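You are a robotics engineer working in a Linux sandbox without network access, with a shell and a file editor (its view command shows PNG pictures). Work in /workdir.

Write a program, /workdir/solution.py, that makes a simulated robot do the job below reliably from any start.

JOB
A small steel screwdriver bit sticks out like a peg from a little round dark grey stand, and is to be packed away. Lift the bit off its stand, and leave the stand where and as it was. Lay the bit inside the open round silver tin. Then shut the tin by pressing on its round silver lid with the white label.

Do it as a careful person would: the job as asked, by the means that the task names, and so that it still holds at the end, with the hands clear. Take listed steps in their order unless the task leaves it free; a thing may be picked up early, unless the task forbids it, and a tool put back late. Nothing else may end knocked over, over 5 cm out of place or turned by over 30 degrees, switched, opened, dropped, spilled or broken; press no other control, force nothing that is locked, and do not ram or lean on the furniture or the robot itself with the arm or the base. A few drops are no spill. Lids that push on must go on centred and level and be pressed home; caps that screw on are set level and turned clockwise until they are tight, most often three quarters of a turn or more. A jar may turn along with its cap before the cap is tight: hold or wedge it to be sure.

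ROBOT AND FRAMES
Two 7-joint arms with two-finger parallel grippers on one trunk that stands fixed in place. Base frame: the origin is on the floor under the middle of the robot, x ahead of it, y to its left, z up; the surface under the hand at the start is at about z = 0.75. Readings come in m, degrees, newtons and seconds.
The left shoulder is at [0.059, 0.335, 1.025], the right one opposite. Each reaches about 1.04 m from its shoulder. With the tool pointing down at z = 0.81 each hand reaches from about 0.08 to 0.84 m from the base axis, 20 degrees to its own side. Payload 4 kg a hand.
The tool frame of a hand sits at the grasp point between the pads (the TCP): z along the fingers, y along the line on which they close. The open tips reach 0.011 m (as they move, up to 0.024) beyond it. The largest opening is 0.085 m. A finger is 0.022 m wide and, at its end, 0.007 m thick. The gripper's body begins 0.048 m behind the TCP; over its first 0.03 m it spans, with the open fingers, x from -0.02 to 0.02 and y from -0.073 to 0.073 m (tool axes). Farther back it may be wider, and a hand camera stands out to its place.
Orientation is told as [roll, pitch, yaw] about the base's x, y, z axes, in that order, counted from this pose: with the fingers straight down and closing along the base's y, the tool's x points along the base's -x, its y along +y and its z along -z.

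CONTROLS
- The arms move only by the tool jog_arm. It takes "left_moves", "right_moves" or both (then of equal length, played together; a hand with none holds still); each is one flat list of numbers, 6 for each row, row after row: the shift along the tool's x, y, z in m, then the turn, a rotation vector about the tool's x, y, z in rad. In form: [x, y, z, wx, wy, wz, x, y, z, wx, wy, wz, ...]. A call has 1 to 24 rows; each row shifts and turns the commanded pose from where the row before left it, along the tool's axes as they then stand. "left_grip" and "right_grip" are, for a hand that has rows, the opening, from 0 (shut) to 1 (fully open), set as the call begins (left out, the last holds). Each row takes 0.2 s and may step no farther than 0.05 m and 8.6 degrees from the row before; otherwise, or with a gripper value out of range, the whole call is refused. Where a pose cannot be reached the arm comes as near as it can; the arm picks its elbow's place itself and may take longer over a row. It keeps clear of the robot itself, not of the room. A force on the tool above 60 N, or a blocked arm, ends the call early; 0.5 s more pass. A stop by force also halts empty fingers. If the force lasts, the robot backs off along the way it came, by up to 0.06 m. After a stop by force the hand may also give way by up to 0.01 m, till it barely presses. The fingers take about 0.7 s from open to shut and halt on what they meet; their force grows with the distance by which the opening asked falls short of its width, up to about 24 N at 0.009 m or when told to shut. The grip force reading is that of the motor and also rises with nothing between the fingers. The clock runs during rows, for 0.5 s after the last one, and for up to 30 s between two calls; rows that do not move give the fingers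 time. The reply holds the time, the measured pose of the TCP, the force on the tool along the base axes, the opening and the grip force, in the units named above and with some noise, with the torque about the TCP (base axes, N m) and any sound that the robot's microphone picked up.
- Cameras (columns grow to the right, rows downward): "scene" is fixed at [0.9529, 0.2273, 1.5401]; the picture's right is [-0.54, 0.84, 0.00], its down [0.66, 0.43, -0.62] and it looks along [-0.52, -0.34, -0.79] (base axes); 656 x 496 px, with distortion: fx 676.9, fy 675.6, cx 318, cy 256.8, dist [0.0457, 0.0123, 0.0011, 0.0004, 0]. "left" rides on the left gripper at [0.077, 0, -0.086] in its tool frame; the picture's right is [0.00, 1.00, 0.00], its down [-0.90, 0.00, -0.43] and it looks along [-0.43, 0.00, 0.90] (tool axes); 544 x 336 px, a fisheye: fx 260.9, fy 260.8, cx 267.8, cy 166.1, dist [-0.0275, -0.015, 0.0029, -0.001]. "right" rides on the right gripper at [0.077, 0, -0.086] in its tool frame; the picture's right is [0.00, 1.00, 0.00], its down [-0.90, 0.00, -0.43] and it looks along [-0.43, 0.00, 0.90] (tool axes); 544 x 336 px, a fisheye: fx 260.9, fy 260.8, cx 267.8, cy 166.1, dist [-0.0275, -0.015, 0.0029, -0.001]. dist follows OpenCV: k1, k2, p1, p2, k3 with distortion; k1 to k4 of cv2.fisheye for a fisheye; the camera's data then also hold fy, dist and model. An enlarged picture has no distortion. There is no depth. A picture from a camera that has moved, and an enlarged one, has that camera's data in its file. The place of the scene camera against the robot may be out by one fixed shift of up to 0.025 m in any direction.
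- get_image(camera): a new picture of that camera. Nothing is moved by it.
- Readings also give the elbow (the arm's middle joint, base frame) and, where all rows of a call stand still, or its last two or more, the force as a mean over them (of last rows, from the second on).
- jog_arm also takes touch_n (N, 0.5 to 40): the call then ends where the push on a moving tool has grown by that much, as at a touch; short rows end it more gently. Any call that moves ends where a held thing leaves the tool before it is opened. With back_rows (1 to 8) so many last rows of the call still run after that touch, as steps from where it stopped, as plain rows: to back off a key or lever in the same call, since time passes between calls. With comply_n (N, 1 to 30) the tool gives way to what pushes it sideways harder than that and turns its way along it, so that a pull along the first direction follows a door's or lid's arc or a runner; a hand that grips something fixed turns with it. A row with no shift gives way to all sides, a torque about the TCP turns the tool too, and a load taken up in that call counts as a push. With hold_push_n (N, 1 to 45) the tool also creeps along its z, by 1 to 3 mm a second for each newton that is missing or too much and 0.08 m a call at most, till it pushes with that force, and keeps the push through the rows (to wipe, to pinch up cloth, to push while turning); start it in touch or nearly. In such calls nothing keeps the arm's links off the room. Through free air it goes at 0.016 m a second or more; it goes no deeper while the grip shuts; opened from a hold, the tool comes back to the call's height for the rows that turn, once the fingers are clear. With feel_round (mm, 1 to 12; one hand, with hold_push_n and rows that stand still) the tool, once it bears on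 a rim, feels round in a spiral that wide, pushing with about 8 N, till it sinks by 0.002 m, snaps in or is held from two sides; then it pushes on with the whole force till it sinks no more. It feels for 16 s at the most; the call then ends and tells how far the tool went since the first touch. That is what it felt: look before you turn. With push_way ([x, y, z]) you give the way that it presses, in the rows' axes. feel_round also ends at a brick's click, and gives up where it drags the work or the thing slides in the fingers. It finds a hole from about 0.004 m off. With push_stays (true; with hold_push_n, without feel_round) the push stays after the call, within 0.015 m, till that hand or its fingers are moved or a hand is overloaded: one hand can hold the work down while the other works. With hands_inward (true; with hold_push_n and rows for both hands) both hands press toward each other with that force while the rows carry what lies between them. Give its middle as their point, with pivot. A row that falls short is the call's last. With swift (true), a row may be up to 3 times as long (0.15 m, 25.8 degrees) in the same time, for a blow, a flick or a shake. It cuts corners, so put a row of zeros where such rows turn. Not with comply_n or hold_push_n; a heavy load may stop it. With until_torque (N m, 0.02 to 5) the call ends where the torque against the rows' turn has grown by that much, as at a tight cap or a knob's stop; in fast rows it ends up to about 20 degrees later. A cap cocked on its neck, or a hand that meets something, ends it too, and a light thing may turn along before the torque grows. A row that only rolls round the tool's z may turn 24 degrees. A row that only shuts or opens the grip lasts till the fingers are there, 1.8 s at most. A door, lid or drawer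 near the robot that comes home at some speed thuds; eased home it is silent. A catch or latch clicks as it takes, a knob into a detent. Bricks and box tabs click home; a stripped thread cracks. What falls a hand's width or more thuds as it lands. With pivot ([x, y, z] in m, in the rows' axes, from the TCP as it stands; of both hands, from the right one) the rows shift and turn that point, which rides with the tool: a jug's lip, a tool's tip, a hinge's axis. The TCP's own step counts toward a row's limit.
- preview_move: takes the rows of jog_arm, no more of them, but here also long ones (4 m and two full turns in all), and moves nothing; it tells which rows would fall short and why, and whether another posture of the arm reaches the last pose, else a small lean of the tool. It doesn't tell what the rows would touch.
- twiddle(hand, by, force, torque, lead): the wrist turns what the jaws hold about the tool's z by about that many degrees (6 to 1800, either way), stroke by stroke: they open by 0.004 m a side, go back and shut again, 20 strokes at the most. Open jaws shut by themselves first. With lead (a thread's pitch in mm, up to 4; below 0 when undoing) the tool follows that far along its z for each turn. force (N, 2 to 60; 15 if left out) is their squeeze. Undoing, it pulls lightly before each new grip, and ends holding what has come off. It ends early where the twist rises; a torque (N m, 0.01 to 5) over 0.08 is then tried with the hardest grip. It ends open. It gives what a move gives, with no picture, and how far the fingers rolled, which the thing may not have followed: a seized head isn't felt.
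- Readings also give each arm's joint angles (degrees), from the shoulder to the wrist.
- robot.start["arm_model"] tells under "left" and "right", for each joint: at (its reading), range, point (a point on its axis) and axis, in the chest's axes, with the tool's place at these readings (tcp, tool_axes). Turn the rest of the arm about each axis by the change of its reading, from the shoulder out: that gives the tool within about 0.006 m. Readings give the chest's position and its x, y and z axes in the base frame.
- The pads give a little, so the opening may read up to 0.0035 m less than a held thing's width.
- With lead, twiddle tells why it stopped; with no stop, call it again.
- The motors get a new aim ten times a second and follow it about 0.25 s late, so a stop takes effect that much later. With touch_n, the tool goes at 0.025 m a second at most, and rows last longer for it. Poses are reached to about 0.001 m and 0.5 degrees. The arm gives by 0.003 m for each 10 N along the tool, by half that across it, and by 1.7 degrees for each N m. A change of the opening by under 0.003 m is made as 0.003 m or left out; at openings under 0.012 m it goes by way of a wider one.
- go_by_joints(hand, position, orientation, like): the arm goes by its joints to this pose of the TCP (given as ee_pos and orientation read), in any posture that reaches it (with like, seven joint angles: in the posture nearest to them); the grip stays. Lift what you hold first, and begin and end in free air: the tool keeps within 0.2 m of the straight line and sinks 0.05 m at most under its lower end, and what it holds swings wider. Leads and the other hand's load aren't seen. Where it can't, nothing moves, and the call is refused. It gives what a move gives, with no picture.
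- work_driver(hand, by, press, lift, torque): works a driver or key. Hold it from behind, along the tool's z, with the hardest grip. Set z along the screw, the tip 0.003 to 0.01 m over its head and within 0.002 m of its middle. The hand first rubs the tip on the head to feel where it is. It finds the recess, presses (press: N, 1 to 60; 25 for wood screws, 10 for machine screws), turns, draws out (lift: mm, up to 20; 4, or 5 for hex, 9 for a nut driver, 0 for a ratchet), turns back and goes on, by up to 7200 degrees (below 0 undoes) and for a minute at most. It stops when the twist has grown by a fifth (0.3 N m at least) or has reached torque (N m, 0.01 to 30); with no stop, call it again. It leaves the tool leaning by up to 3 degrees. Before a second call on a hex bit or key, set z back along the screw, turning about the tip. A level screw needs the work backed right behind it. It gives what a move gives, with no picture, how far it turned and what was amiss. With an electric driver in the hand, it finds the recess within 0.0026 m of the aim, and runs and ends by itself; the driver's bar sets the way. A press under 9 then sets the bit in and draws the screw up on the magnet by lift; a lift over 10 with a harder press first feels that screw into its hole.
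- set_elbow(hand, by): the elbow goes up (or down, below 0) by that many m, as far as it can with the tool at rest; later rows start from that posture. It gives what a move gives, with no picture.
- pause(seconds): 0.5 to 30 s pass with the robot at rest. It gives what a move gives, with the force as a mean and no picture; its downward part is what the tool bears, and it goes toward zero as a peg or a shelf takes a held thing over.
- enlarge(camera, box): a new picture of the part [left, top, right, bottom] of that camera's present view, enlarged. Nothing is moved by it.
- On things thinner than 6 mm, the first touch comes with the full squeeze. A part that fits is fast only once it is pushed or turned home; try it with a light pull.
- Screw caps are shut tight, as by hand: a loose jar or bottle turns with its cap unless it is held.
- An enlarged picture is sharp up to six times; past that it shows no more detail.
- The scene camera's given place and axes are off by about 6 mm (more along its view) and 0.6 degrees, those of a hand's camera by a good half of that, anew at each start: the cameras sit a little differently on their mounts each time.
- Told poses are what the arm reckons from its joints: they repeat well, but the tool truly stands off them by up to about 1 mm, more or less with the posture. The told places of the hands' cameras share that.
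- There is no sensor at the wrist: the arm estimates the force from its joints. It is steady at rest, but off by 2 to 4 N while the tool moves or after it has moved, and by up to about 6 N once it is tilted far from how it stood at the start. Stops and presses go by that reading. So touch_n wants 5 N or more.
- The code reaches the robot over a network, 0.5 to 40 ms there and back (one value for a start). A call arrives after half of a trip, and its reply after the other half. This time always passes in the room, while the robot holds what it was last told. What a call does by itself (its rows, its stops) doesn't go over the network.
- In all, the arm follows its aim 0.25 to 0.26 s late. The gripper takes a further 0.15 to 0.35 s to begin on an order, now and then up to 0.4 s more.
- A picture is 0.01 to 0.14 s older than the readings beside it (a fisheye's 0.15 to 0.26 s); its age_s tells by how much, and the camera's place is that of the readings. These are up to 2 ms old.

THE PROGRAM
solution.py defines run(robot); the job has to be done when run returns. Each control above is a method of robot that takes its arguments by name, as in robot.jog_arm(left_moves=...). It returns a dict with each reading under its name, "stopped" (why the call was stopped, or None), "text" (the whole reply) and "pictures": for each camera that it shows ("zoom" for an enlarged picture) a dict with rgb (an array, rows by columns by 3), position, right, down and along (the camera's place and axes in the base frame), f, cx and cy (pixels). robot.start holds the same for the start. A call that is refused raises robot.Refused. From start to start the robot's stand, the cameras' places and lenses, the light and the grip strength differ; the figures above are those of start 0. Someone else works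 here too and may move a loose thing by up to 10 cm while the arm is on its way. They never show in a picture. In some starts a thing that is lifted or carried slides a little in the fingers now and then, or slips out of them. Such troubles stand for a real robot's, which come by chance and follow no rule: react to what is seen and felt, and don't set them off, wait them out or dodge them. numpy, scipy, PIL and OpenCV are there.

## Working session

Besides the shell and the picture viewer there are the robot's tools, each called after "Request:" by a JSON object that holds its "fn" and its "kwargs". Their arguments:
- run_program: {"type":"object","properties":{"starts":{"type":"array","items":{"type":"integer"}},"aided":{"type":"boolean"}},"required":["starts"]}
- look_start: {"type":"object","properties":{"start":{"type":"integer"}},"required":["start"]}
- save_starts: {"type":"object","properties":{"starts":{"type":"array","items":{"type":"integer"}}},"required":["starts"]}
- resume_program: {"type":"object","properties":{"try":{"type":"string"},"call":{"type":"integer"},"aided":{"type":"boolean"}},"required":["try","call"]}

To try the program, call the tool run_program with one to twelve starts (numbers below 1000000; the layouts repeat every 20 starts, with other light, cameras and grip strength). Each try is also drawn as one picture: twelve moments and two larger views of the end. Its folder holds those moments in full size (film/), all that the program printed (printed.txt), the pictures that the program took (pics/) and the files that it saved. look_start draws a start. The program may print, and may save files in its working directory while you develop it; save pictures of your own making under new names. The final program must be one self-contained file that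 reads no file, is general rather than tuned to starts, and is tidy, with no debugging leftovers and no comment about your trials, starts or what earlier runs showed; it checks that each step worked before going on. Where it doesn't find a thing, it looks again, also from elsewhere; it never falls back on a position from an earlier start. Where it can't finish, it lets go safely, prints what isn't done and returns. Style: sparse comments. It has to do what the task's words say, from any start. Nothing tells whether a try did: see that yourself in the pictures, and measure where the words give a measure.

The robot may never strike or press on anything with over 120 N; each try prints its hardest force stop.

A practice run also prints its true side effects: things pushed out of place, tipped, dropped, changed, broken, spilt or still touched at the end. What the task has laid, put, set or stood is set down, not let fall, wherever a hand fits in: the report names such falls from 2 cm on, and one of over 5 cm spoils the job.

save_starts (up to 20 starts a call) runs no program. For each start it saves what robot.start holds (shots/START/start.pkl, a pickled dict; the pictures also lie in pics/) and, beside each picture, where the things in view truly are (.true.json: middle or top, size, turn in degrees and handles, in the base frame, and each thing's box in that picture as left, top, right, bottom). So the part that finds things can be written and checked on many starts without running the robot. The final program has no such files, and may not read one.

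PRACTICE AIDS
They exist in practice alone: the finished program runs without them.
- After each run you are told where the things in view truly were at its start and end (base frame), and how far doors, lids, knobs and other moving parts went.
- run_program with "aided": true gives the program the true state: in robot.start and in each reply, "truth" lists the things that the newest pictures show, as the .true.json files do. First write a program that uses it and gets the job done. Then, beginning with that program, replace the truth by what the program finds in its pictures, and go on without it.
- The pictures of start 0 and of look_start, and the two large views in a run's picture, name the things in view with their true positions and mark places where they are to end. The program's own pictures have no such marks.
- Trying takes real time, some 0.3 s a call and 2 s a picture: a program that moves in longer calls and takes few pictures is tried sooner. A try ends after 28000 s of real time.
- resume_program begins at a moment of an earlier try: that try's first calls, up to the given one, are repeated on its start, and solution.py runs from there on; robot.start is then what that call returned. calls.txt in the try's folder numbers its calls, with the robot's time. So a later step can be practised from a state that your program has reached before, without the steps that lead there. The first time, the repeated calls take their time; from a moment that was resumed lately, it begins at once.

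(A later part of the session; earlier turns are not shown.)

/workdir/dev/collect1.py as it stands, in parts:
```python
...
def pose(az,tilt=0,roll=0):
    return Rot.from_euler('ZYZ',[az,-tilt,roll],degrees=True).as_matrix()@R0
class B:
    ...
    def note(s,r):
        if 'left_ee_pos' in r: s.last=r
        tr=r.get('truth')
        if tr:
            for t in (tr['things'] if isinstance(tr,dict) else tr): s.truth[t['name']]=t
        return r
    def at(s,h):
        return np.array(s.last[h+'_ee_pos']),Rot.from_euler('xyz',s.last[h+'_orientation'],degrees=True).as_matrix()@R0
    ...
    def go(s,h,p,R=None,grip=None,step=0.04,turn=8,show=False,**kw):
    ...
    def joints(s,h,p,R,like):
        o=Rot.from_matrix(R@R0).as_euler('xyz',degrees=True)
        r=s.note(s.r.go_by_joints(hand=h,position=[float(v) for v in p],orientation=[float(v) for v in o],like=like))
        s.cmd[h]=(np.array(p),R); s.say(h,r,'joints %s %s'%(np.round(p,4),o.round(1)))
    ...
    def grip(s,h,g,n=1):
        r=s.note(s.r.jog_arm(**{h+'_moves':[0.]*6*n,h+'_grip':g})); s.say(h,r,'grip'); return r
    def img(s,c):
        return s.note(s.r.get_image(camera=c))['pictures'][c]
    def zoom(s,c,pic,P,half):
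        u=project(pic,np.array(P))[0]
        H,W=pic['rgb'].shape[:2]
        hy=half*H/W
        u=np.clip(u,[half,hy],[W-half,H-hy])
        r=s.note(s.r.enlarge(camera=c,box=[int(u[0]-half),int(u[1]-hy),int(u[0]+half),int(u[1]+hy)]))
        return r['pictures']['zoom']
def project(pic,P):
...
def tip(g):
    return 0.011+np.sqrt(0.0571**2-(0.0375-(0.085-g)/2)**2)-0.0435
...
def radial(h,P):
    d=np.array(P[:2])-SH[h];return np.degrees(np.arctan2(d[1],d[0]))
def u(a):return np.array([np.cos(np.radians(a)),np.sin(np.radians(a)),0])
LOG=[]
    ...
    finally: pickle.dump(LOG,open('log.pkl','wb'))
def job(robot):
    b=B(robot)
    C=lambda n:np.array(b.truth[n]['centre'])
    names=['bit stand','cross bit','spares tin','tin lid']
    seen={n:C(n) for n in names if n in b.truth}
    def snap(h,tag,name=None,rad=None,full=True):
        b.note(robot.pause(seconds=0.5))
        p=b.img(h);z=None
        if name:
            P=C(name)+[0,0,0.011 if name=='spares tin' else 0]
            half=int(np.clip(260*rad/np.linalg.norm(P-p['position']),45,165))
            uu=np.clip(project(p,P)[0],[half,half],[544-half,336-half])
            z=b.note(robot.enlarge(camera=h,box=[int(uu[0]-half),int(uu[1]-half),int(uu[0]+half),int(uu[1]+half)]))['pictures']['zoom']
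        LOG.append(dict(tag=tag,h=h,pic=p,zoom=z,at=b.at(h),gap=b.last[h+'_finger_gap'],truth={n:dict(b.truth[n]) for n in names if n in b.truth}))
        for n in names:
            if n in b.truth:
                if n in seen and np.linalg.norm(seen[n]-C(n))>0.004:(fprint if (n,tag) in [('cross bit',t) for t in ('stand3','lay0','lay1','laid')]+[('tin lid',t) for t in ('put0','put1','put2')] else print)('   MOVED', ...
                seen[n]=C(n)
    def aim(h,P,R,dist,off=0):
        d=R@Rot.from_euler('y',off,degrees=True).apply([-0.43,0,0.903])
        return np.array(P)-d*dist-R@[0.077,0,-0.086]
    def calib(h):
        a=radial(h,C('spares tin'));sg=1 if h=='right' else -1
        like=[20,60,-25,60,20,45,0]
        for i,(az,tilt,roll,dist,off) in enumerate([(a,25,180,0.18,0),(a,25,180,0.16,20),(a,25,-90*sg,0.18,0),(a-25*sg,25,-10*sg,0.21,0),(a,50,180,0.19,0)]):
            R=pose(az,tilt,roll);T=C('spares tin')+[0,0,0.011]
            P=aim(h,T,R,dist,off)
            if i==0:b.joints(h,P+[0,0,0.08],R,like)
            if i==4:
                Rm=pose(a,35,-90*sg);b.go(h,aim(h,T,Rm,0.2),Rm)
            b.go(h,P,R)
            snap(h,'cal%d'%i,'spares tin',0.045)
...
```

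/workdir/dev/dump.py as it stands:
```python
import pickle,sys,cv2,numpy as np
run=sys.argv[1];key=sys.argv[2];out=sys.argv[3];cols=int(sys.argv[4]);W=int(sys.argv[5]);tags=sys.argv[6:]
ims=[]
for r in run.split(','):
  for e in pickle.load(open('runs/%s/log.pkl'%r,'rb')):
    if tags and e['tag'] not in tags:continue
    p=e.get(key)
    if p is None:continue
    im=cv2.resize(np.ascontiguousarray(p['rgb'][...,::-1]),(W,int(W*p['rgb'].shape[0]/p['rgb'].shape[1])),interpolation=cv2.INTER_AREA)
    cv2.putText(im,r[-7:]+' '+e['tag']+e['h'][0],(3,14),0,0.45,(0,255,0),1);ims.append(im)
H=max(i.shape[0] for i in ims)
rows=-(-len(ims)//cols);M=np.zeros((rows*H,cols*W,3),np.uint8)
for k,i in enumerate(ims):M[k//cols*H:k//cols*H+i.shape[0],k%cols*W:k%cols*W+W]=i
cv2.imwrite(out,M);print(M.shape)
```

```bash
cd /workdir && python3 - <<'E'
import pickle,glob,numpy as np
for r in sorted(glob.glob('runs/010*'))+sorted(glob.glob('runs/009*')):
    L=pickle.load(open(r+'/log.pkl','rb'))
    o=[]
    for e in L:
        if e['tag'] in('stand3','lay0','lay1','laid'):
            t=e['truth'].get('cross bit')
            if t and e['h']=='right' and e['tag']!='laid':
                p,R=e['at'];o.append('%s %s t%d g%.1f'%(e['tag'],(R.T@(np.array(t['centre'])-p)*1000).round(0),t['tilt'],e['gap']*1000))
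        if e['tag'] in('lid2','put0','put1','put2','put3'):
            t=e['truth'].get('tin lid');p,R=e['at'];o.append('%s %s t%d'%(e['tag'],(R.T@(np.array(t['centre'])-p)*1000).round(0),t['tilt']))
    print(r[5:],' | '.join(o).replace('.]',']').replace('. ',' '))
E
```

```text
010_start20 lay0 [-12  -1  27] t64 g2.6 | lay1 [-13  -0  28] t65 g2.6 | lid2 [-9 -0 16] t0 | put0 [-9  0 17] t0 | put1 [-9  0 17] t0 | put2 [-9  0 16] t0 | put3 [-28  -0  61] t0
010_start21 lay0 [-13  -0  26] t65 g2.9 | lay1 [-14   0  27] t65 g2.9 | lid2 [-9 -0 16] t0 | put0 [-9 -0 17] t0 | put1 [-9 -0 17] t0 | put2 [-9  0 16] t0 | put3 [-30  -0  61] t0
010_start22 lay0 [-14  -0  26] t65 g2.7 | lay1 [-14   0  26] t65 g2.7 | lid2 [-9  1 16] t0 | put0 [-9  0 16] t0 | put1 [-9  0 16] t0 | put2 [-9  0 16] t0 | put3 [-29   0  61] t0
010_start23 lay0 [-13   1  27] t65 g2.9 | lay1 [-13   1  26] t65 g2.9 | lid2 [-8 -0 18] t1 | put0 [-8 -0 18] t1 | put1 [-8 -1 18] t1 | put2 [-7 -1 17] t4 | put3 [-25  -2  58] t5
010_start24 lay0 [-115  -84  121] t90 g0.0 | lay1 [-78 -84 103] t90 g0.0 | lid2 [-9 -0 16] t0 | put0 [-8 -0 16] t0 | put1 [-9  0 16] t0 | put2 [-9 -0 16] t0 | put3 [-29  -0  60] t0
010_start25 lay0 [-120 -145  124] t90 g0.0 | lay1 [ -84 -145  106] t90 g0.0 | lid2 [-9 -1 15] t0 | put0 [-9 -0 16] t0 | put1 [-9 -1 15] t0 | put2 [-9 -1 15] t0 | put3 [-29  -1  60] t0
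010_start26 lay0 [ -96 -127  111] t90 g0.0 | lay1 [ -60 -128   95] t90 g0.0 | lid2 [-9 -0 16] t0 | put0 [-8 -0 16] t0 | put1 [-9  0 16] t0 | put2 [-8  0 16] t0 | put3 [-29  -1  60] t0
010_start27 lay0 [-14  -0  26] t64 g2.9 | lay1 [-13  -1  26] t64 g2.9 | lid2 [-9  0 16] t0 | put0 [-9 -0 17] t0 | put1 [-9  0 17] t0 | put2 [-9  1 17] t0 | put3 [-29   0  61] t0
010_start28 lay0 [-14   0  26] t65 g2.7 | lay1 [-13   0  26] t65 g2.7 | lid2 [-8 -0 18] t1 | put0 [-8 -1 19] t1 | put1 [-8 -0 18] t1 | put2 [-8  0 18] t1 | put3 [-28  -1  61] t0
010_start29 lay0 [-15  -1  27] t65 g2.9 | lay1 [-15  -1  27] t65 g2.9 | lid2 [-9  0 16] t0 | put0 [-9  0 16] t0 | put1 [-9  0 17] t0 | put2 [-9 -0 16] t2 | put3 [-27  -2  62] t0
010_start30 lay0 [-136 -139  119] t0 g0.0 | lay1 [-101 -139  102] t0 g0.0 | lid2 [-9 -0 17] t0 | put0 [-8 -0 16] t0 | put1 [-8 -5 22] t6 | put2 [-9 -6 22] t7 | put3 [-25  -9  58] t7
010_start31 lay0 [-13  -0  26] t65 g2.9 | lay1 [-12  -0  27] t65 g2.9 | lid2 [-9 -0 19] t1 | put0 [-8 -1 19] t1 | put1 [-8 -1 18] t1 | put2 [-8 -1 19] t1 | put3 [-23  -2  59] t8
009_start0 lay0 [-13  -1  27] t65 g2.7 | lay1 [-14  -1  26] t65 g2.7 | lid2 [-9 -0 18] t1 | put0 [-8  0 18] t1 | put1 [-8  0 18] t1 | put2 [-9  0 18] t1 | put3 [-28  -2  61] t0
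009_start5 lay0 [-13  -0  28] t65 g2.9 | lay1 [-13  -0  28] t65 g2.9 | lid2 [-9 -0 17] t0 | put0 [-9 -1 17] t0 | put1 [-9 -1 16] t0 | put2 [-9 -1 16] t0 | put3 [-29  -1  61] t0
```

```bash
cd /workdir && python3 dev/dump.py $(ls runs | grep 010_ | tr '\n' ',' | sed 's/,$//') zoom /tmp/b.png 12 160 cal0 cal3 standR stand0 stand1 laid lid0 lid2 put0 put3
```

```text
(1920, 1920, 3)
```

View /tmp/b.png

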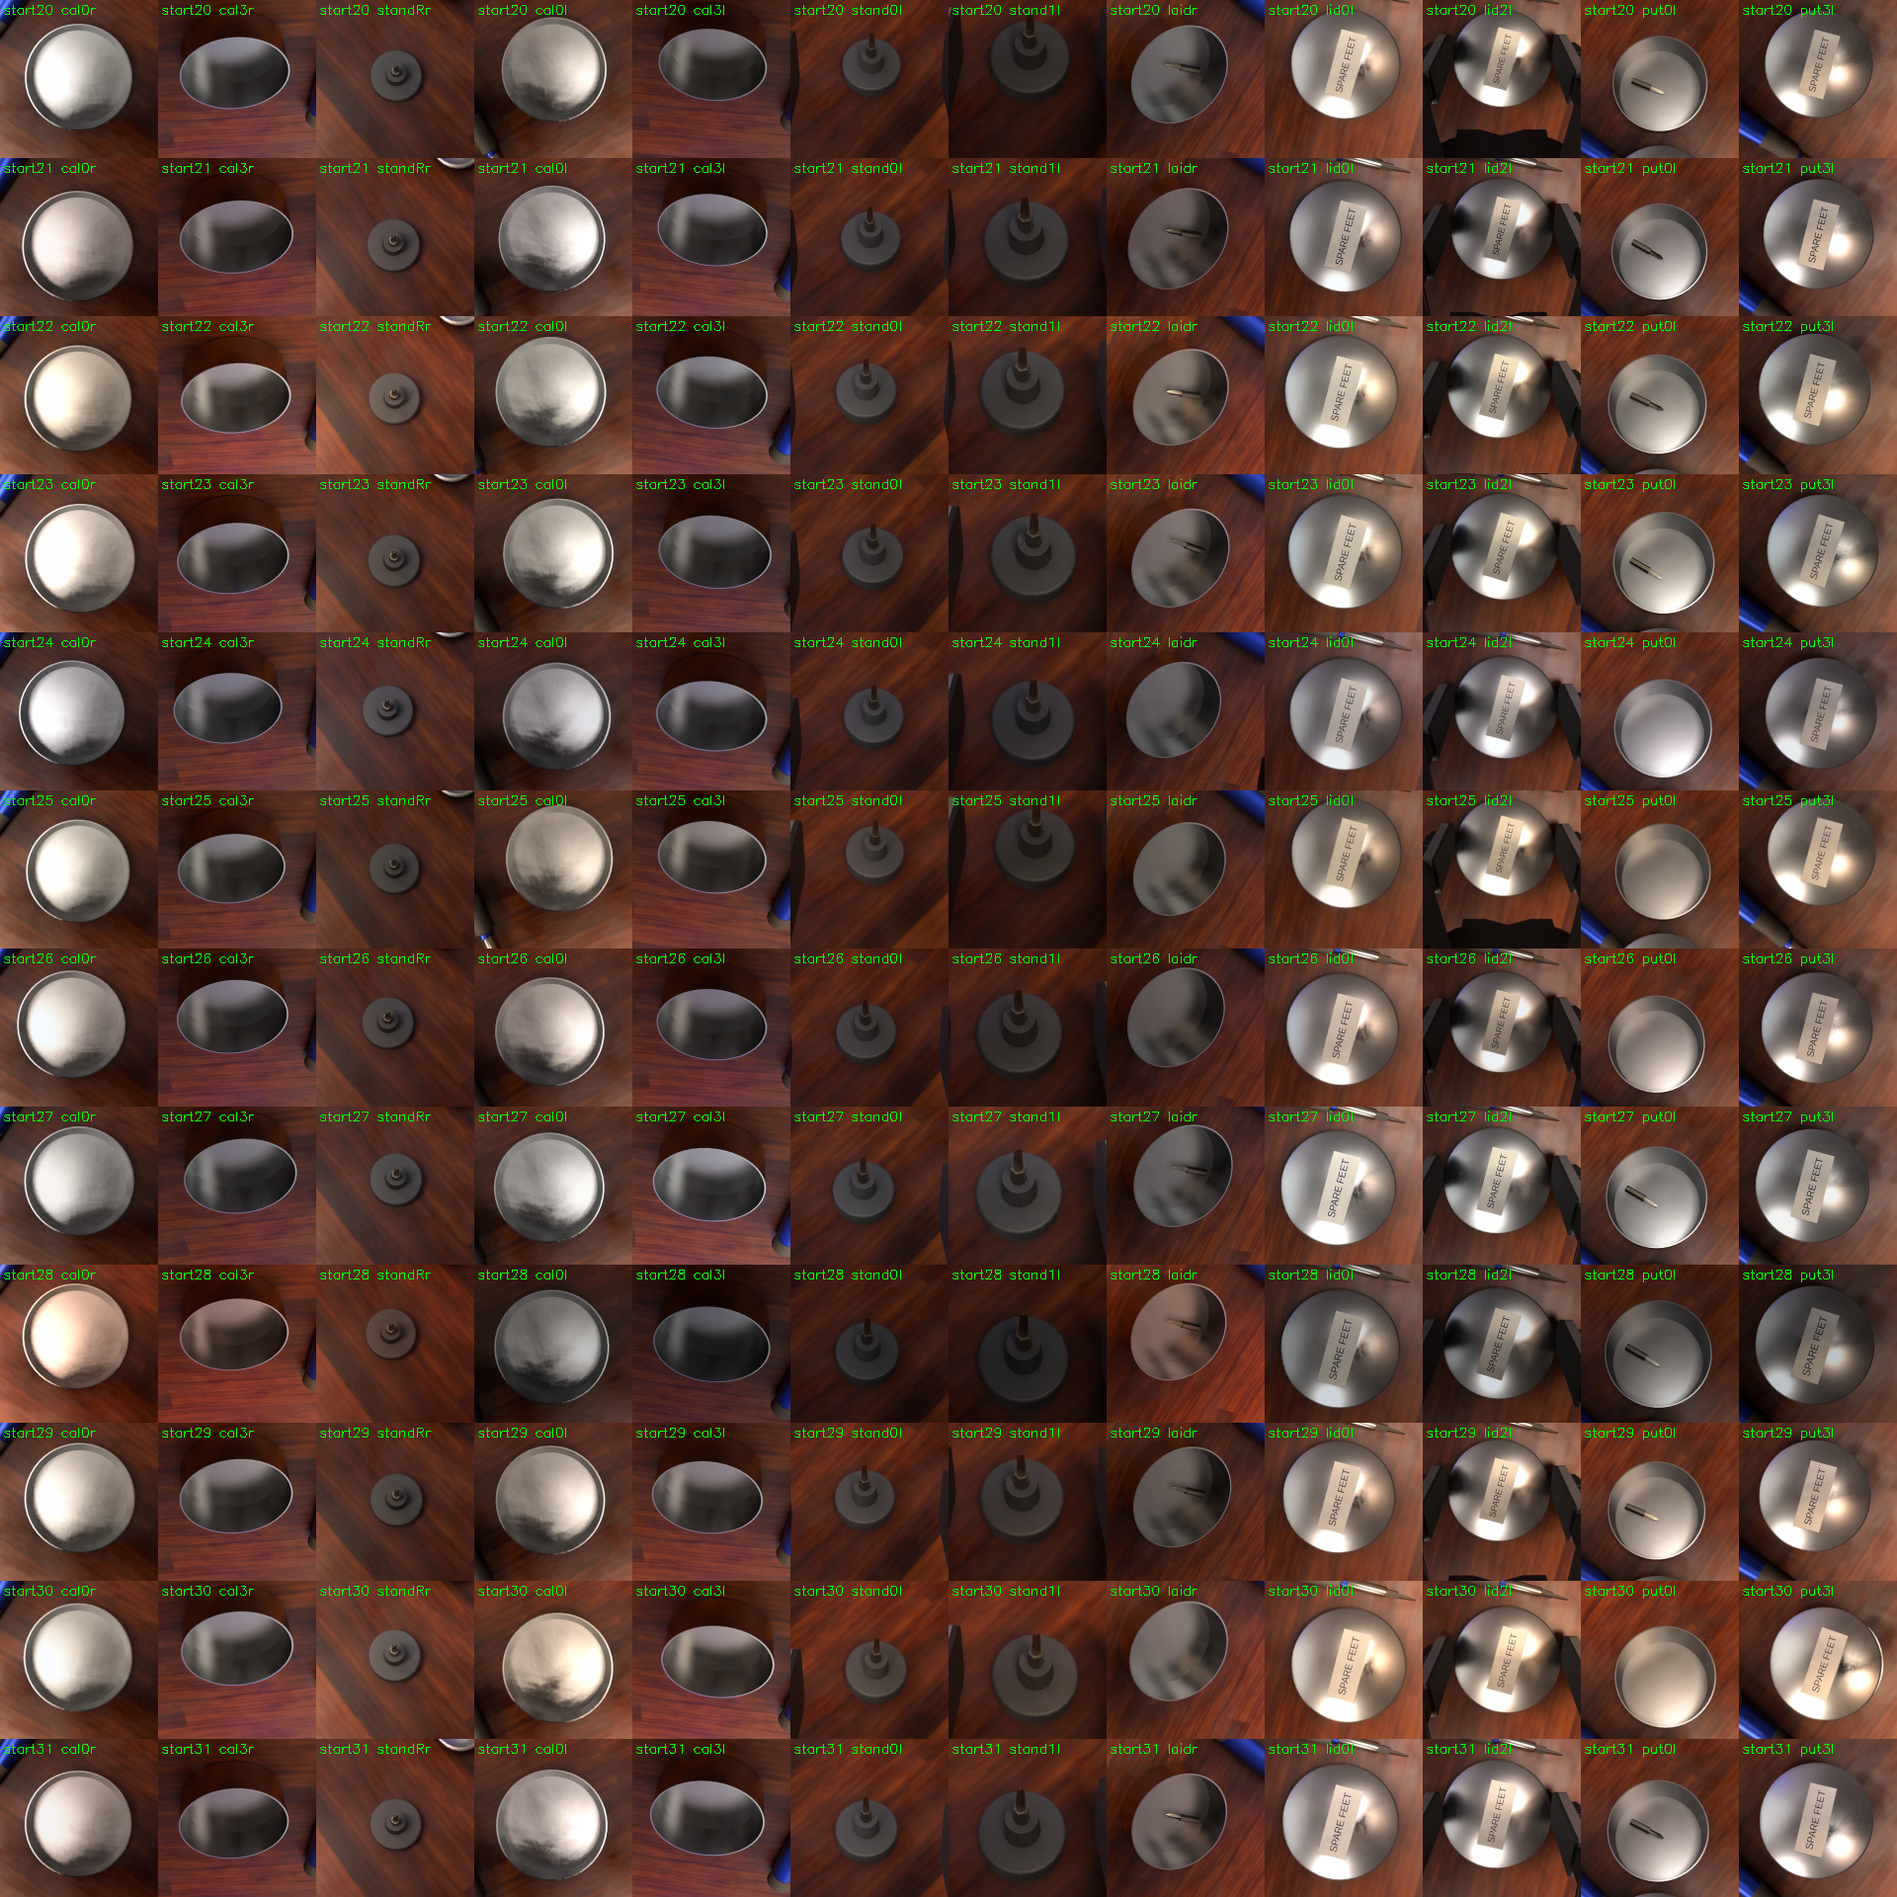

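```bash
cd /workdir && for s in 24 25 26 30; do grep -n -m3 -i "left the tool\|stopped in" runs/010_start$s/calls.txt | cut -c1-200; done; sed -n 84,92p runs/010_start24/calls.txt | cut -c1-160
python3 - <<'E'
s=open('dev/collect1.py').read()
i=s.index("def job(robot):")
s=s[:i]+'''def job(robot):
    b=B(robot);h='right'
    def aim(h,P,R,dist,off=0):
        d=R@Rot.from_euler('y',off,degrees=True).apply([-0.43,0,0.903])
        return np.array(P)-d*dist-R@[0.077,0,-0.086]
    def snap(tag,P,rad):
        b.note(robot.pause(seconds=0.5))
        p=b.img(h)
        half=int(np.clip(260*rad/np.linalg.norm(P-p['position']),45,165))
        uu=np.clip(project(p,P)[0],[half,half],[544-half,336-half])
        z=b.note(robot.enlarge(camera=h,box=[int(uu[0]-half),int(uu[1]-half),int(uu[0]+half),int(uu[1]+half)]))['pictures']['zoom']
        LOG.append(dict(tag=tag,h=h,pic=p,zoom=z,at=b.at(h),gap=b.last[h+'_finger_gap'],truth=dict(b.truth)))
    p,R=b.at(h);P=np.r_[p[:2],0.752]+[0.03,-0.03,0]
    a=radial(h,P)
    b.go(h,p+[0,0,0.03],R,grip=1)
    R=pose(a,25,-90);b.go(h,aim(h,P,R,0.25),R);snap('wide90',P,0.1)
    R=pose(a,25,180);b.go(h,aim(h,P,R,0.25),R);snap('wide',P,0.1)
    P=np.array(b.truth['cross bit']['centre'])
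    for tag,R in (('top',pose(a,25,180)),('t0',pose(a,0,180)),('t45',pose(a,45,180)),('s',pose(a-60,0,180))):
        b.go(h,aim(h,P,R,0.16),R);snap(tag,P,0.035)
    b.go(h,[0.5,-0.3,1.0],pose(a,25,180))
    p=b.img('scene');z=b.zoom('scene',p,P,110)
    LOG.append(dict(tag='scene',h='scene',pic=p,zoom=z,truth=dict(b.truth)))
'''
open('solution.py','w').write(s)
E
```

```text
84 95.7 s get_image
85 95.7 s enlarge
86 96.8 s jog_arm
87 97.8 s pause
88 97.9 s get_image
89 97.9 s enlarge
90 100.5 s jog_arm
91 102.4 s jog_arm
92 104.2 s jog_arm
```

```bash
cd /workdir && for s in 24 25 26 30; do echo $s; grep "left the tool" runs/010_start$s/printed.txt | head -1 | cut -c1-50;  sed -n 78,83p runs/010_start$s/calls.txt | tr '\n' ';'; echo; done
```

```text
24
go [ 0.7666 -0.06    0.8167] right 92.0 [-0.3, 0.6
78 87.7 s get_image;79 87.7 s enlarge;80 89.5 s jog_arm;81 92.0 s jog_arm;82 94.6 s jog_arm;83 95.6 s pause;
25
go [ 0.7162 -0.0111  0.8167] right 89.7 [1.6, -1.5
78 85.7 s get_image;79 85.8 s enlarge;80 87.7 s jog_arm;81 89.7 s jog_arm;82 92.5 s jog_arm;83 93.5 s pause;
26
go [ 0.6663 -0.0609  0.8167] right 91.5 [1.9, -0.7
78 86.2 s get_image;79 86.2 s enlarge;80 88.7 s jog_arm;81 91.5 s jog_arm;82 94.1 s jog_arm;83 95.1 s pause;
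30
go [ 0.7666 -0.06    0.8167] right 89.1 [-0.9, -2.
78 85.2 s enlarge;79 86.9 s jog_arm;80 89.1 s jog_arm;81 91.8 s jog_arm;82 92.9 s pause;83 92.9 s get_image;
```

Request:
{"fn": "resume_program", "kwargs": {"try": "010_start24", "call": 81, "aided": true}}

```text
start 24: the program ran to its end; ended at 119 s after 28 calls; force stops 0; side effects: none; picture: runs/011_start24/film.png
truly, at the start (base frame, m): bit stand middle [0.875, -0.15, 0.758], turned -90.0 degrees; cross bit middle [0.875, -0.15, 0.771], turned -90.0 degrees; spares tin middle [0.68, 0.02, 0.761], turned -90.0 degrees; tin lid middle [0.64, 0.13, 0.754], turned -90.0 degrees; flat bit middle [0.625, 0.084, 0.755], turned 83.0 degrees; precision screwdriver middle [0.69, 0.084, 0.757], turned 83.0 degrees; lens cap middle [0.833, 0.267, 0.822], turned -78.0 degrees; focus ring middle [0.842, 0.269, 0.822], turned to 20.0 degrees (shut 0.0, open 120.0); tilt foot middle [0.876, 0.344, 0.857], turned -77.0 degrees
truly, at the end (base frame, m): bit stand middle [0.875, -0.151, 0.758], turned -90.0 degrees; cross bit middle [0.794, -0.05, 0.752], turned -7.0 degrees; spares tin middle [0.68, 0.02, 0.761], turned -90.0 degrees; precision screwdriver middle [0.69, 0.084, 0.757], turned 83.0 degrees; flat bit middle [0.625, 0.084, 0.755], turned 83.0 degrees; tin lid middle [0.64, 0.13, 0.754], turned -90.0 degrees; lens cap middle [0.833, 0.267, 0.822], turned -78.0 degrees; focus ring middle [0.842, 0.269, 0.822], turned to 20.0 degrees (shut 0.0, open 120.0); rubber foot middle [0.93, 0.255, 0.868], turned -78.0 degrees; cross-head screwdriver middle [0.504, -0.5, 0.761], turned -90.0 degrees; outer pliers handle middle [0.979, 0.085, 0.756], turned to -0.0 degrees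 (shut 0.0, open 172.0); inner pliers handle middle [0.985, 0.098, 0.756], turned to -0.0 degrees (shut 0.0, open 172.0); tilt foot middle [0.876, 0.344, 0.857], turned -77.0 degrees; mounting screw middle [0.951, -0.072, 0.758], turned -86.0 degrees; mounting screw middle [0.943, -0.091, 0.758], turned 49.0 degrees; mounting screw middle [0.969, -0.08, 0.758], turned -130.0 degrees
truly, parts that move: focus ring turns from 0 (shut) to 120 (open) degrees: 20 at the start, 20 to 20 on the way, 20 at the end; outer pliers handle turns from 0 (shut) to 172 (open) degrees: -0 at the start, -0 to -0 on the way, -0 at the end; inner pliers handle turns from 0 (shut) to 172 (open) degrees: -0 at the start, -0 to -0 on the way, -0 at the end; first bracket arm slides from -46 (shut) to 24 (open) mm: -0 at the start, -0 to -0 on the way, -0 at the end
```

Request:
{"fn": "resume_program", "kwargs": {"try": "010_start25", "call": 81, "aided": true}}

```text
start 25: the program ran to its end; ended at 116 s after 28 calls; force stops 0; side effects: none; picture: runs/012_start25/film.png
truly, at the start (base frame, m): bit stand middle [0.825, -0.1, 0.758], turned -90.0 degrees; cross bit middle [0.825, -0.1, 0.771], turned -90.0 degrees; spares tin middle [0.63, 0.07, 0.761], turned -90.0 degrees; tin lid middle [0.59, 0.18, 0.754], turned -90.0 degrees; precision screwdriver middle [0.64, 0.134, 0.757], turned 83.0 degrees; lens cap middle [0.783, 0.317, 0.822], turned -78.0 degrees; focus ring middle [0.792, 0.319, 0.822], turned to 20.0 degrees (shut 0.0, open 120.0); tilt foot middle [0.826, 0.394, 0.857], turned -78.0 degrees; cross-head screwdriver middle [0.454, -0.45, 0.761], turned -90.0 degrees; rubber foot middle [0.88, 0.305, 0.868], turned -78.0 degrees
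truly, at the end (base frame, m): bit stand middle [0.825, -0.1, 0.758], turned -90.0 degrees; cross bit middle [0.77, -0.046, 0.752], turned 113.0 degrees; spares tin middle [0.63, 0.07, 0.761], turned -90.0 degrees; precision screwdriver middle [0.64, 0.134, 0.757], turned 83.0 degrees; tin lid middle [0.59, 0.18, 0.754], turned -90.0 degrees; lens cap middle [0.783, 0.317, 0.822], turned -78.0 degrees; focus ring middle [0.792, 0.319, 0.822], turned to 20.0 degrees (shut 0.0, open 120.0); cross-head screwdriver middle [0.454, -0.45, 0.761], turned -90.0 degrees; rubber foot middle [0.88, 0.305, 0.868], turned -78.0 degrees; outer pliers handle middle [0.929, 0.135, 0.756], turned to -0.0 degrees (shut 0.0, open 172.0); inner pliers handle middle [0.935, 0.148, 0.756], turned to -0.0 degrees (shut 0.0, open 172.0); tilt foot middle [0.826, 0.394, 0.857], turned -78.0 degrees; mounting screw middle [0.893, -0.041, 0.758], turned 49.0 degrees; mounting screw middle [0.919, -0.03, 0.758], turned -130.0 degrees; mounting screw middle [0.91, -0.051, 0.758], turned -21.0 degrees; screw dish middle [0.915, -0.045, 0.756], turned -86.0 degrees
truly, parts that move: focus ring turns from 0 (shut) to 120 (open) degrees: 20 at the start, 20 to 20 on the way, 20 at the end; outer pliers handle turns from 0 (shut) to 172 (open) degrees: -0 at the start, -0 to -0 on the way, -0 at the end; inner pliers handle turns from 0 (shut) to 172 (open) degrees: -0 at the start, -0 to -0 on the way, -0 at the end; top desk pedestal drawer slides from 0 (shut) to 455 (open) mm: 0 at the start, 0 to 0 on the way, 0 at the end; first bracket arm slides from -46 (shut) to 24 (open) mm: -0 at the start, -0 to -0 on the way, -0 at the end
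```

Request:
{"fn": "resume_program", "kwargs": {"try": "010_start30", "call": 80, "aided": true}}

```text
start 30: the program ran to its end; ended at 114 s after 28 calls; force stops 0; side effects: none; picture: runs/013_start30/film.png
truly, at the start (base frame, m): bit stand middle [0.875, -0.15, 0.758], turned -90.0 degrees; cross bit middle [0.875, -0.15, 0.771], turned -90.0 degrees; spares tin middle [0.68, 0.02, 0.761], turned -90.0 degrees; tin lid middle [0.64, 0.13, 0.754], turned -90.0 degrees; flat bit middle [0.625, 0.084, 0.755], turned 83.0 degrees; cross-head screwdriver middle [0.504, -0.5, 0.761], turned -90.0 degrees; precision screwdriver middle [0.69, 0.084, 0.757], turned 83.0 degrees; lens cap middle [0.833, 0.267, 0.822], turned -78.0 degrees; video lead plug middle [0.82, -0.321, 0.755], turned 0.0 degrees; focus ring middle [0.842, 0.269, 0.822], turned to 20.0 degrees (shut 0.0, open 120.0); tilt foot middle [0.876, 0.344, 0.857], turned -78.0 degrees
truly, at the end (base frame, m): bit stand middle [0.875, -0.151, 0.758], turned -90.0 degrees; cross bit middle [0.82, -0.102, 0.763], turned -83.0 degrees; spares tin middle [0.68, 0.02, 0.761], turned -90.0 degrees; precision screwdriver middle [0.69, 0.084, 0.757], turned 83.0 degrees; flat bit middle [0.625, 0.084, 0.755], turned 83.0 degrees; tin lid middle [0.64, 0.13, 0.754], turned -90.0 degrees; lens cap middle [0.833, 0.267, 0.822], turned -78.0 degrees; focus ring middle [0.842, 0.269, 0.822], turned to 20.0 degrees (shut 0.0, open 120.0); cross-head screwdriver middle [0.504, -0.5, 0.761], turned -90.0 degrees; rubber foot middle [0.93, 0.255, 0.868], turned -78.0 degrees; outer pliers handle middle [0.979, 0.085, 0.756], turned to -0.0 degrees (shut 0.0, open 172.0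); inner pliers handle middle [0.985, 0.098, 0.756], turned to -0.0 degrees (shut 0.0, open 172.0); tilt foot middle [0.876, 0.344, 0.857], turned -78.0 degrees; mounting screw middle [0.951, -0.072, 0.758], turned -86.0 degrees; mounting screw middle [0.943, -0.091, 0.758], turned 49.0 degrees; mounting screw middle [0.969, -0.08, 0.758], turned -130.0 degrees
truly, parts that move: focus ring turns from 0 (shut) to 120 (open) degrees: 20 at the start, 20 to 20 on the way, 20 at the end; outer pliers handle turns from 0 (shut) to 172 (open) degrees: -0 at the start, -0 to -0 on the way, -0 at the end; inner pliers handle turns from 0 (shut) to 172 (open) degrees: -0 at the start, -0 to -0 on the way, -0 at the end; first bracket arm slides from -46 (shut) to 24 (open) mm: -0 at the start, -0 to -0 on the way, -0 at the end; first arm pivot turns from -60 (shut) to 40 (open) degrees: -0 at the start, -0 to -0 on the way, -0 at the end; top desk pedestal drawer slides from 0 (shut) to 455 (open) mm: 0 at the start, 0 to 0 on the way, 0 at the end
```

```bash
cd /workdir && python3 dev/dump.py 011_start24,012_start25,013_start30 zoom /tmp/b.png 7 272
```

```text
(816, 1904, 3)
```

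View /tmp/b.png

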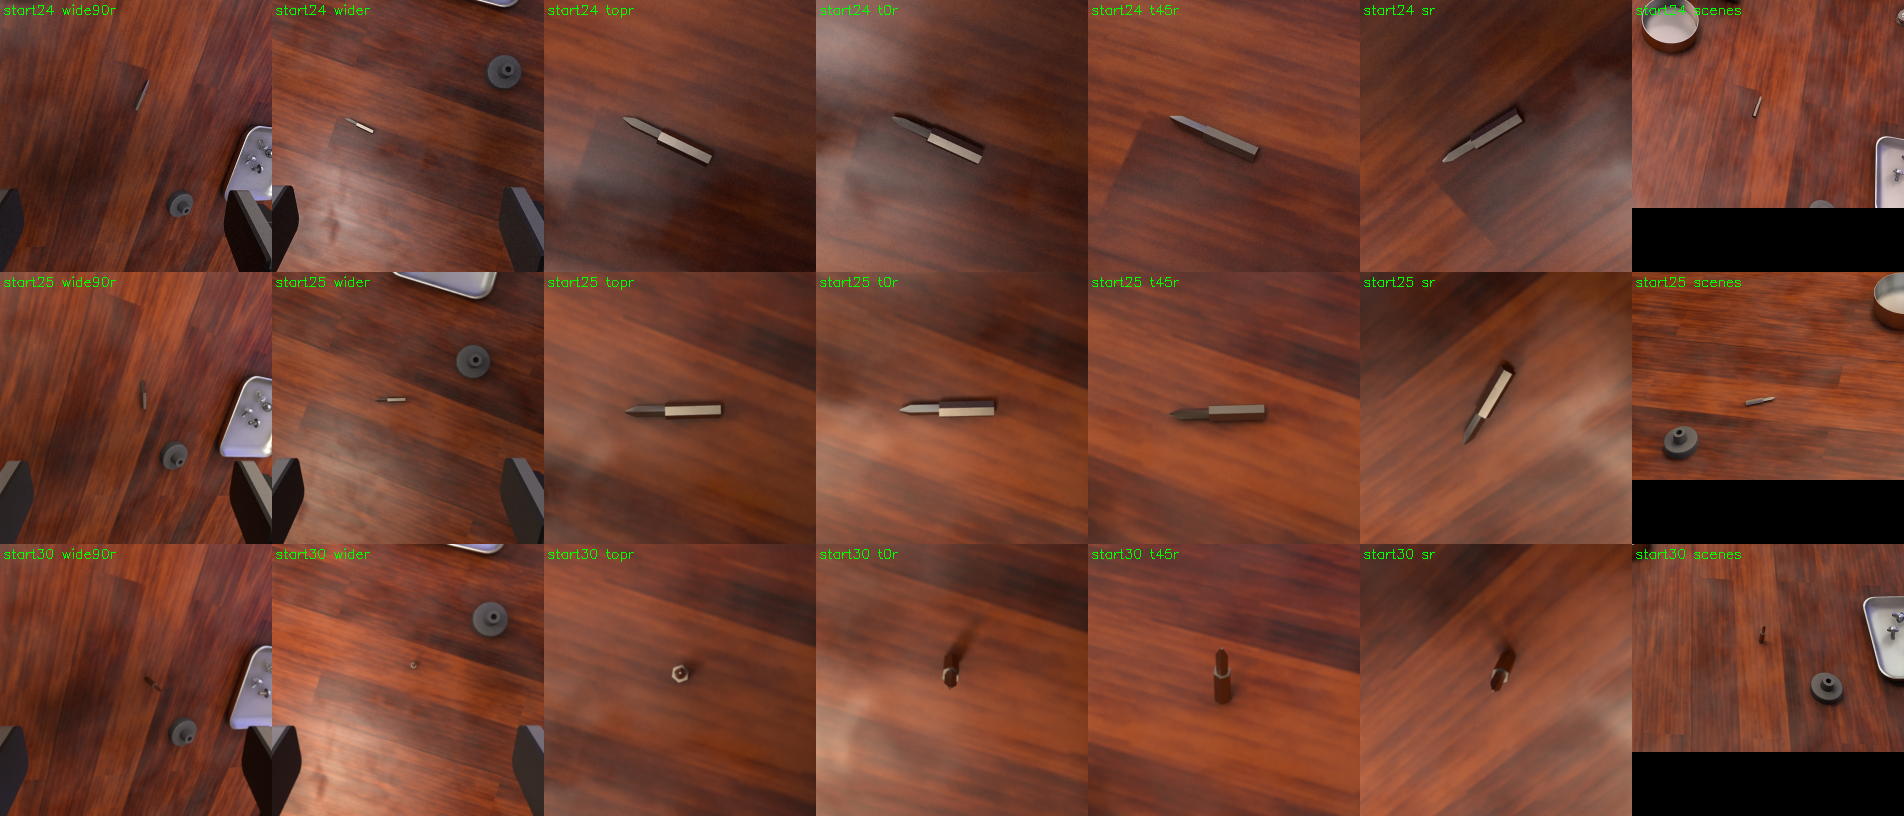

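```bash
cd /workdir && for s in 20 21 22 23 24 25 26 27 28 29 30 31; do echo -n "$s "; grep -A1 "0.7715\] left" runs/010_start$s/say.txt | sed -e 's/ q \[.*//' -e 's/go \[[^]]*\] left//' | tr '\n' '|'; echo; done; python3 dev/dump.py 010_start31,010_start30,010_start28,010_start27 zoom /tmp/b.png 4 480 lid1 lid2
```

```text
20  118.9 [0.5403, 0.1288, 0.7723] [0.0, 25.0, 105.0] F [2.2, -1.9, -0.5] gap 0.0848 0.1|grip left 120.0 [0.5402, 0.1288, 0.7724] [0.0, 25.0, 105.0] F [2.1, -1.9, -0.1] gap 0.0686 27.2|
21  116.1 [0.6414, 0.1286, 0.7727] [0.0, 24.8, 104.9] F [-0.4, -1.0, -0.9] gap 0.0851 0.0|grip left 117.5 [0.6413, 0.1287, 0.7726] [0.0, 24.8, 104.9] F [-0.6, -0.7, -0.9] gap 0.0688 21.0|
22  113.8 [0.5908, 0.1789, 0.7723] [0.0, 24.8, 105.1] F [-2.8, 1.2, 3.4] gap 0.0848 0.0|grip left 115.3 [0.5908, 0.179, 0.7725] [0.0, 24.8, 105.1] F [-2.8, 1.2, 4.1] gap 0.0689 35.5|
23  116.7 [0.5399, 0.1288, 0.7724] [-0.2, 24.9, 105.1] F [-2.0, -0.7, 2.1] gap 0.0847 0.1|grip left 118.0 [0.5404, 0.1292, 0.7742] [-0.6, 24.9, 105.0] F [-1.8, 0.3, 4.7] gap 0.0679 28.3|
24  121.2 [0.6408, 0.129, 0.7719] [-0.2, 25.0, 104.8] F [0.3, 0.8, 2.2] gap 0.0848 0.0|grip left 122.6 [0.6409, 0.1291, 0.7722] [-0.2, 25.0, 104.8] F [0.3, 0.8, 2.9] gap 0.0689 37.2|
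25  117.2 [0.5906, 0.1782, 0.7714] [-0.3, 25.0, 104.8] F [-0.6, -1.9, -0.6] gap 0.0853 0.1|grip left 118.3 [0.5907, 0.1783, 0.7715] [-0.3, 25.0, 104.8] F [-0.4, -1.8, -0.1] gap 0.0688 23.9|
26  119.7 [0.5399, 0.1288, 0.772] [-0.2, 24.8, 104.9] F [-0.5, -3.1, 0.5] gap 0.0848 0.1|grip left 121.0 [0.5399, 0.1288, 0.7722] [-0.2, 24.8, 104.9] F [-0.7, -3.0, 1.2] gap 0.0688 35.7|
27  115.4 [0.6408, 0.1288, 0.7722] [0.1, 24.8, 104.8] F [-1.8, -0.4, -1.4] gap 0.0853 0.0|grip left 116.8 [0.6408, 0.1289, 0.7725] [0.0, 24.8, 104.8] F [-1.7, -0.3, -1.0] gap 0.0687 26.9|
28  112.2 [0.5905, 0.1788, 0.7724] [0.0, 24.9, 104.9] F [-0.2, 0.1, -1.7] gap 0.0848 0.0|grip left 113.5 [0.5906, 0.1789, 0.7728] [0.0, 24.9, 104.9] F [-0.5, 0.7, -1.0] gap 0.0689 42.8|
29  114.7 [0.5403, 0.1285, 0.772] [-0.1, 24.9, 105.1] F [0.6, 0.1, -1.8] gap 0.0848 0.1|grip left 116.1 [0.5404, 0.1286, 0.7724] [-0.1, 24.9, 105.1] F [0.4, 0.1, -1.0] gap 0.0688 38.9|
30  116.2 [0.6401, 0.1292, 0.7724] [0.1, 25.0, 104.7] F [0.0, -0.1, 1.9] gap 0.0848 0.1|grip left 117.6 [0.6401, 0.1293, 0.7727] [0.1, 25.0, 104.7] F [0.5, -0.1, 2.2] gap 0.0688 32.0|
31  118.2 [0.5907, 0.1789, 0.7726] [-0.3, 25.1, 104.7] F [-0.4, -0.4, 0.0] gap 0.0847 0.0|grip left 120.0 [0.5917, 0.179, 0.7751] [0.2, 24.7, 104.9] F [0.4, 0.5, 4.8] gap 0.0664 26.4|
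(960, 1920, 3)
```

View /tmp/b.png

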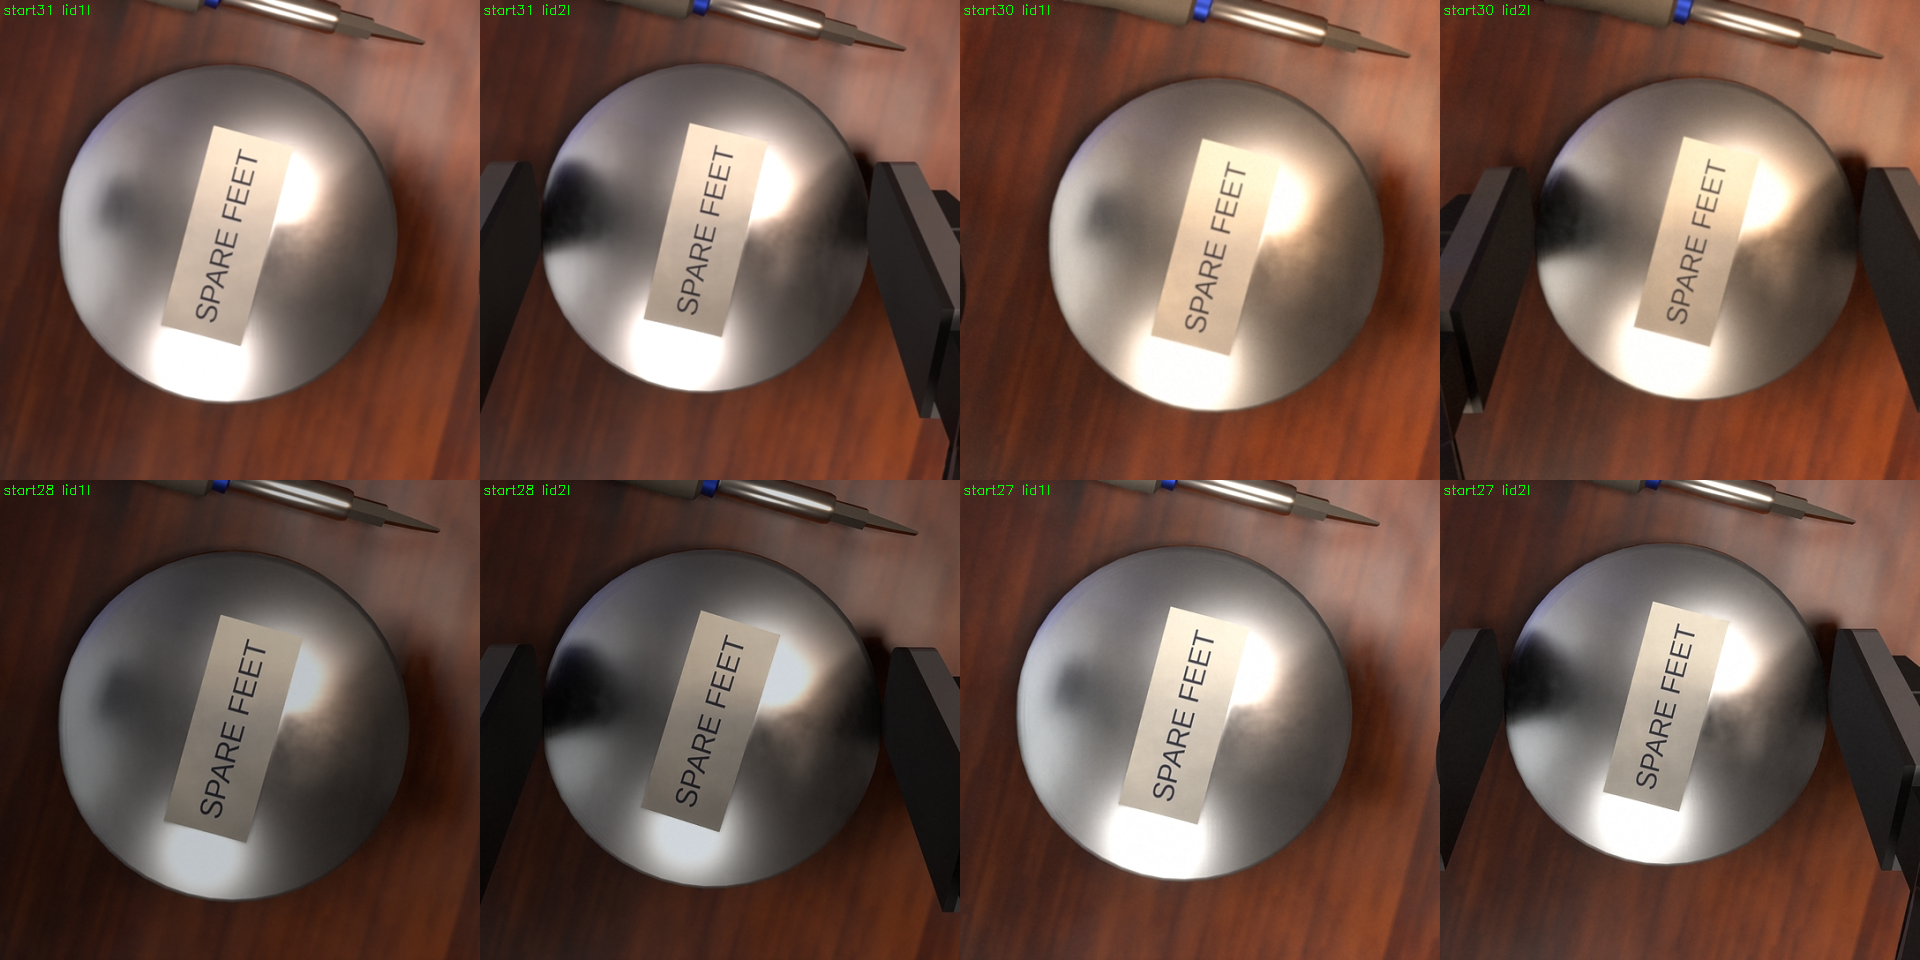

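```bash
cd /workdir && python3 - <<'E'
s=open('dev/collect1.py').read()
i=s.index("def job(robot):")
s=s[:i]+'''def job(robot):
    b=B(robot);h='left'
    C=lambda n:np.array(b.truth[n]['centre'])
    L=C('tin lid')
    b.joints(h,L+[0,0,0.15],pose(-75,25,180),[20,60,-25,60,20,45,0])
    for az,tilt,off,z,g in [(-75,25,1.5,0.7515,58),(-75,25,4,0.7505,58),(-75,12,6,0.7505,58),(-75,0,11,0.7508,58),(-75,12,6,0.7515,58),(-68,12,6,0.7505,58),(-82,12,6,0.7505,58),(-82,25,4,0.7505,58),(-68,25,4,0.7505,58),(-75,12,6,0.7505,0)]:
        R=pose(az,tilt,180);L=C('tin lid')
        P=np.r_[L[:2],z]-off*0.001*u(az);G=P-0.011*(-R[:,0])-R[:,2]*tip(0.068)
        b.go(h,G+[0,0,0.02],R,grip=1)
        b.go(h,G,R,step=0.004);p0=b.at(h)[0];f0=np.array(b.last['left_force'])
        b.grip(h,g/85);p1=b.at(h)[0];f1=np.array(b.last['left_force']);gap=b.last['left_finger_gap']
        b.go(h,G+[0,0,0.015],R,step=0.004);b.img(h);p,Rr=b.at(h);t=b.truth['tin lid']
        print(az,tilt,off,z,g,'dz0 %.1f rise %.1f dF %.1f gap %.1f %.1f'%((p0[2]-G[2])*1e3,(p1-p0)[2]*1e3,(f1-f0)[2],gap*1e3,b.last['left_finger_gap']*1e3),'lid dz %.1f'%((t['centre'][2]-0.754-(p[2]-p1[2]))*1e3),t['tilt'],t['foot_top_z'])
        b.go(h,G+[0,0,0.001],R,step=0.004);b.grip(h,1);b.go(h,G+[0,0,0.02],R);b.img(h)
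'''
open('solution.py','w').write(s)
E
```

```text
(no output)
```

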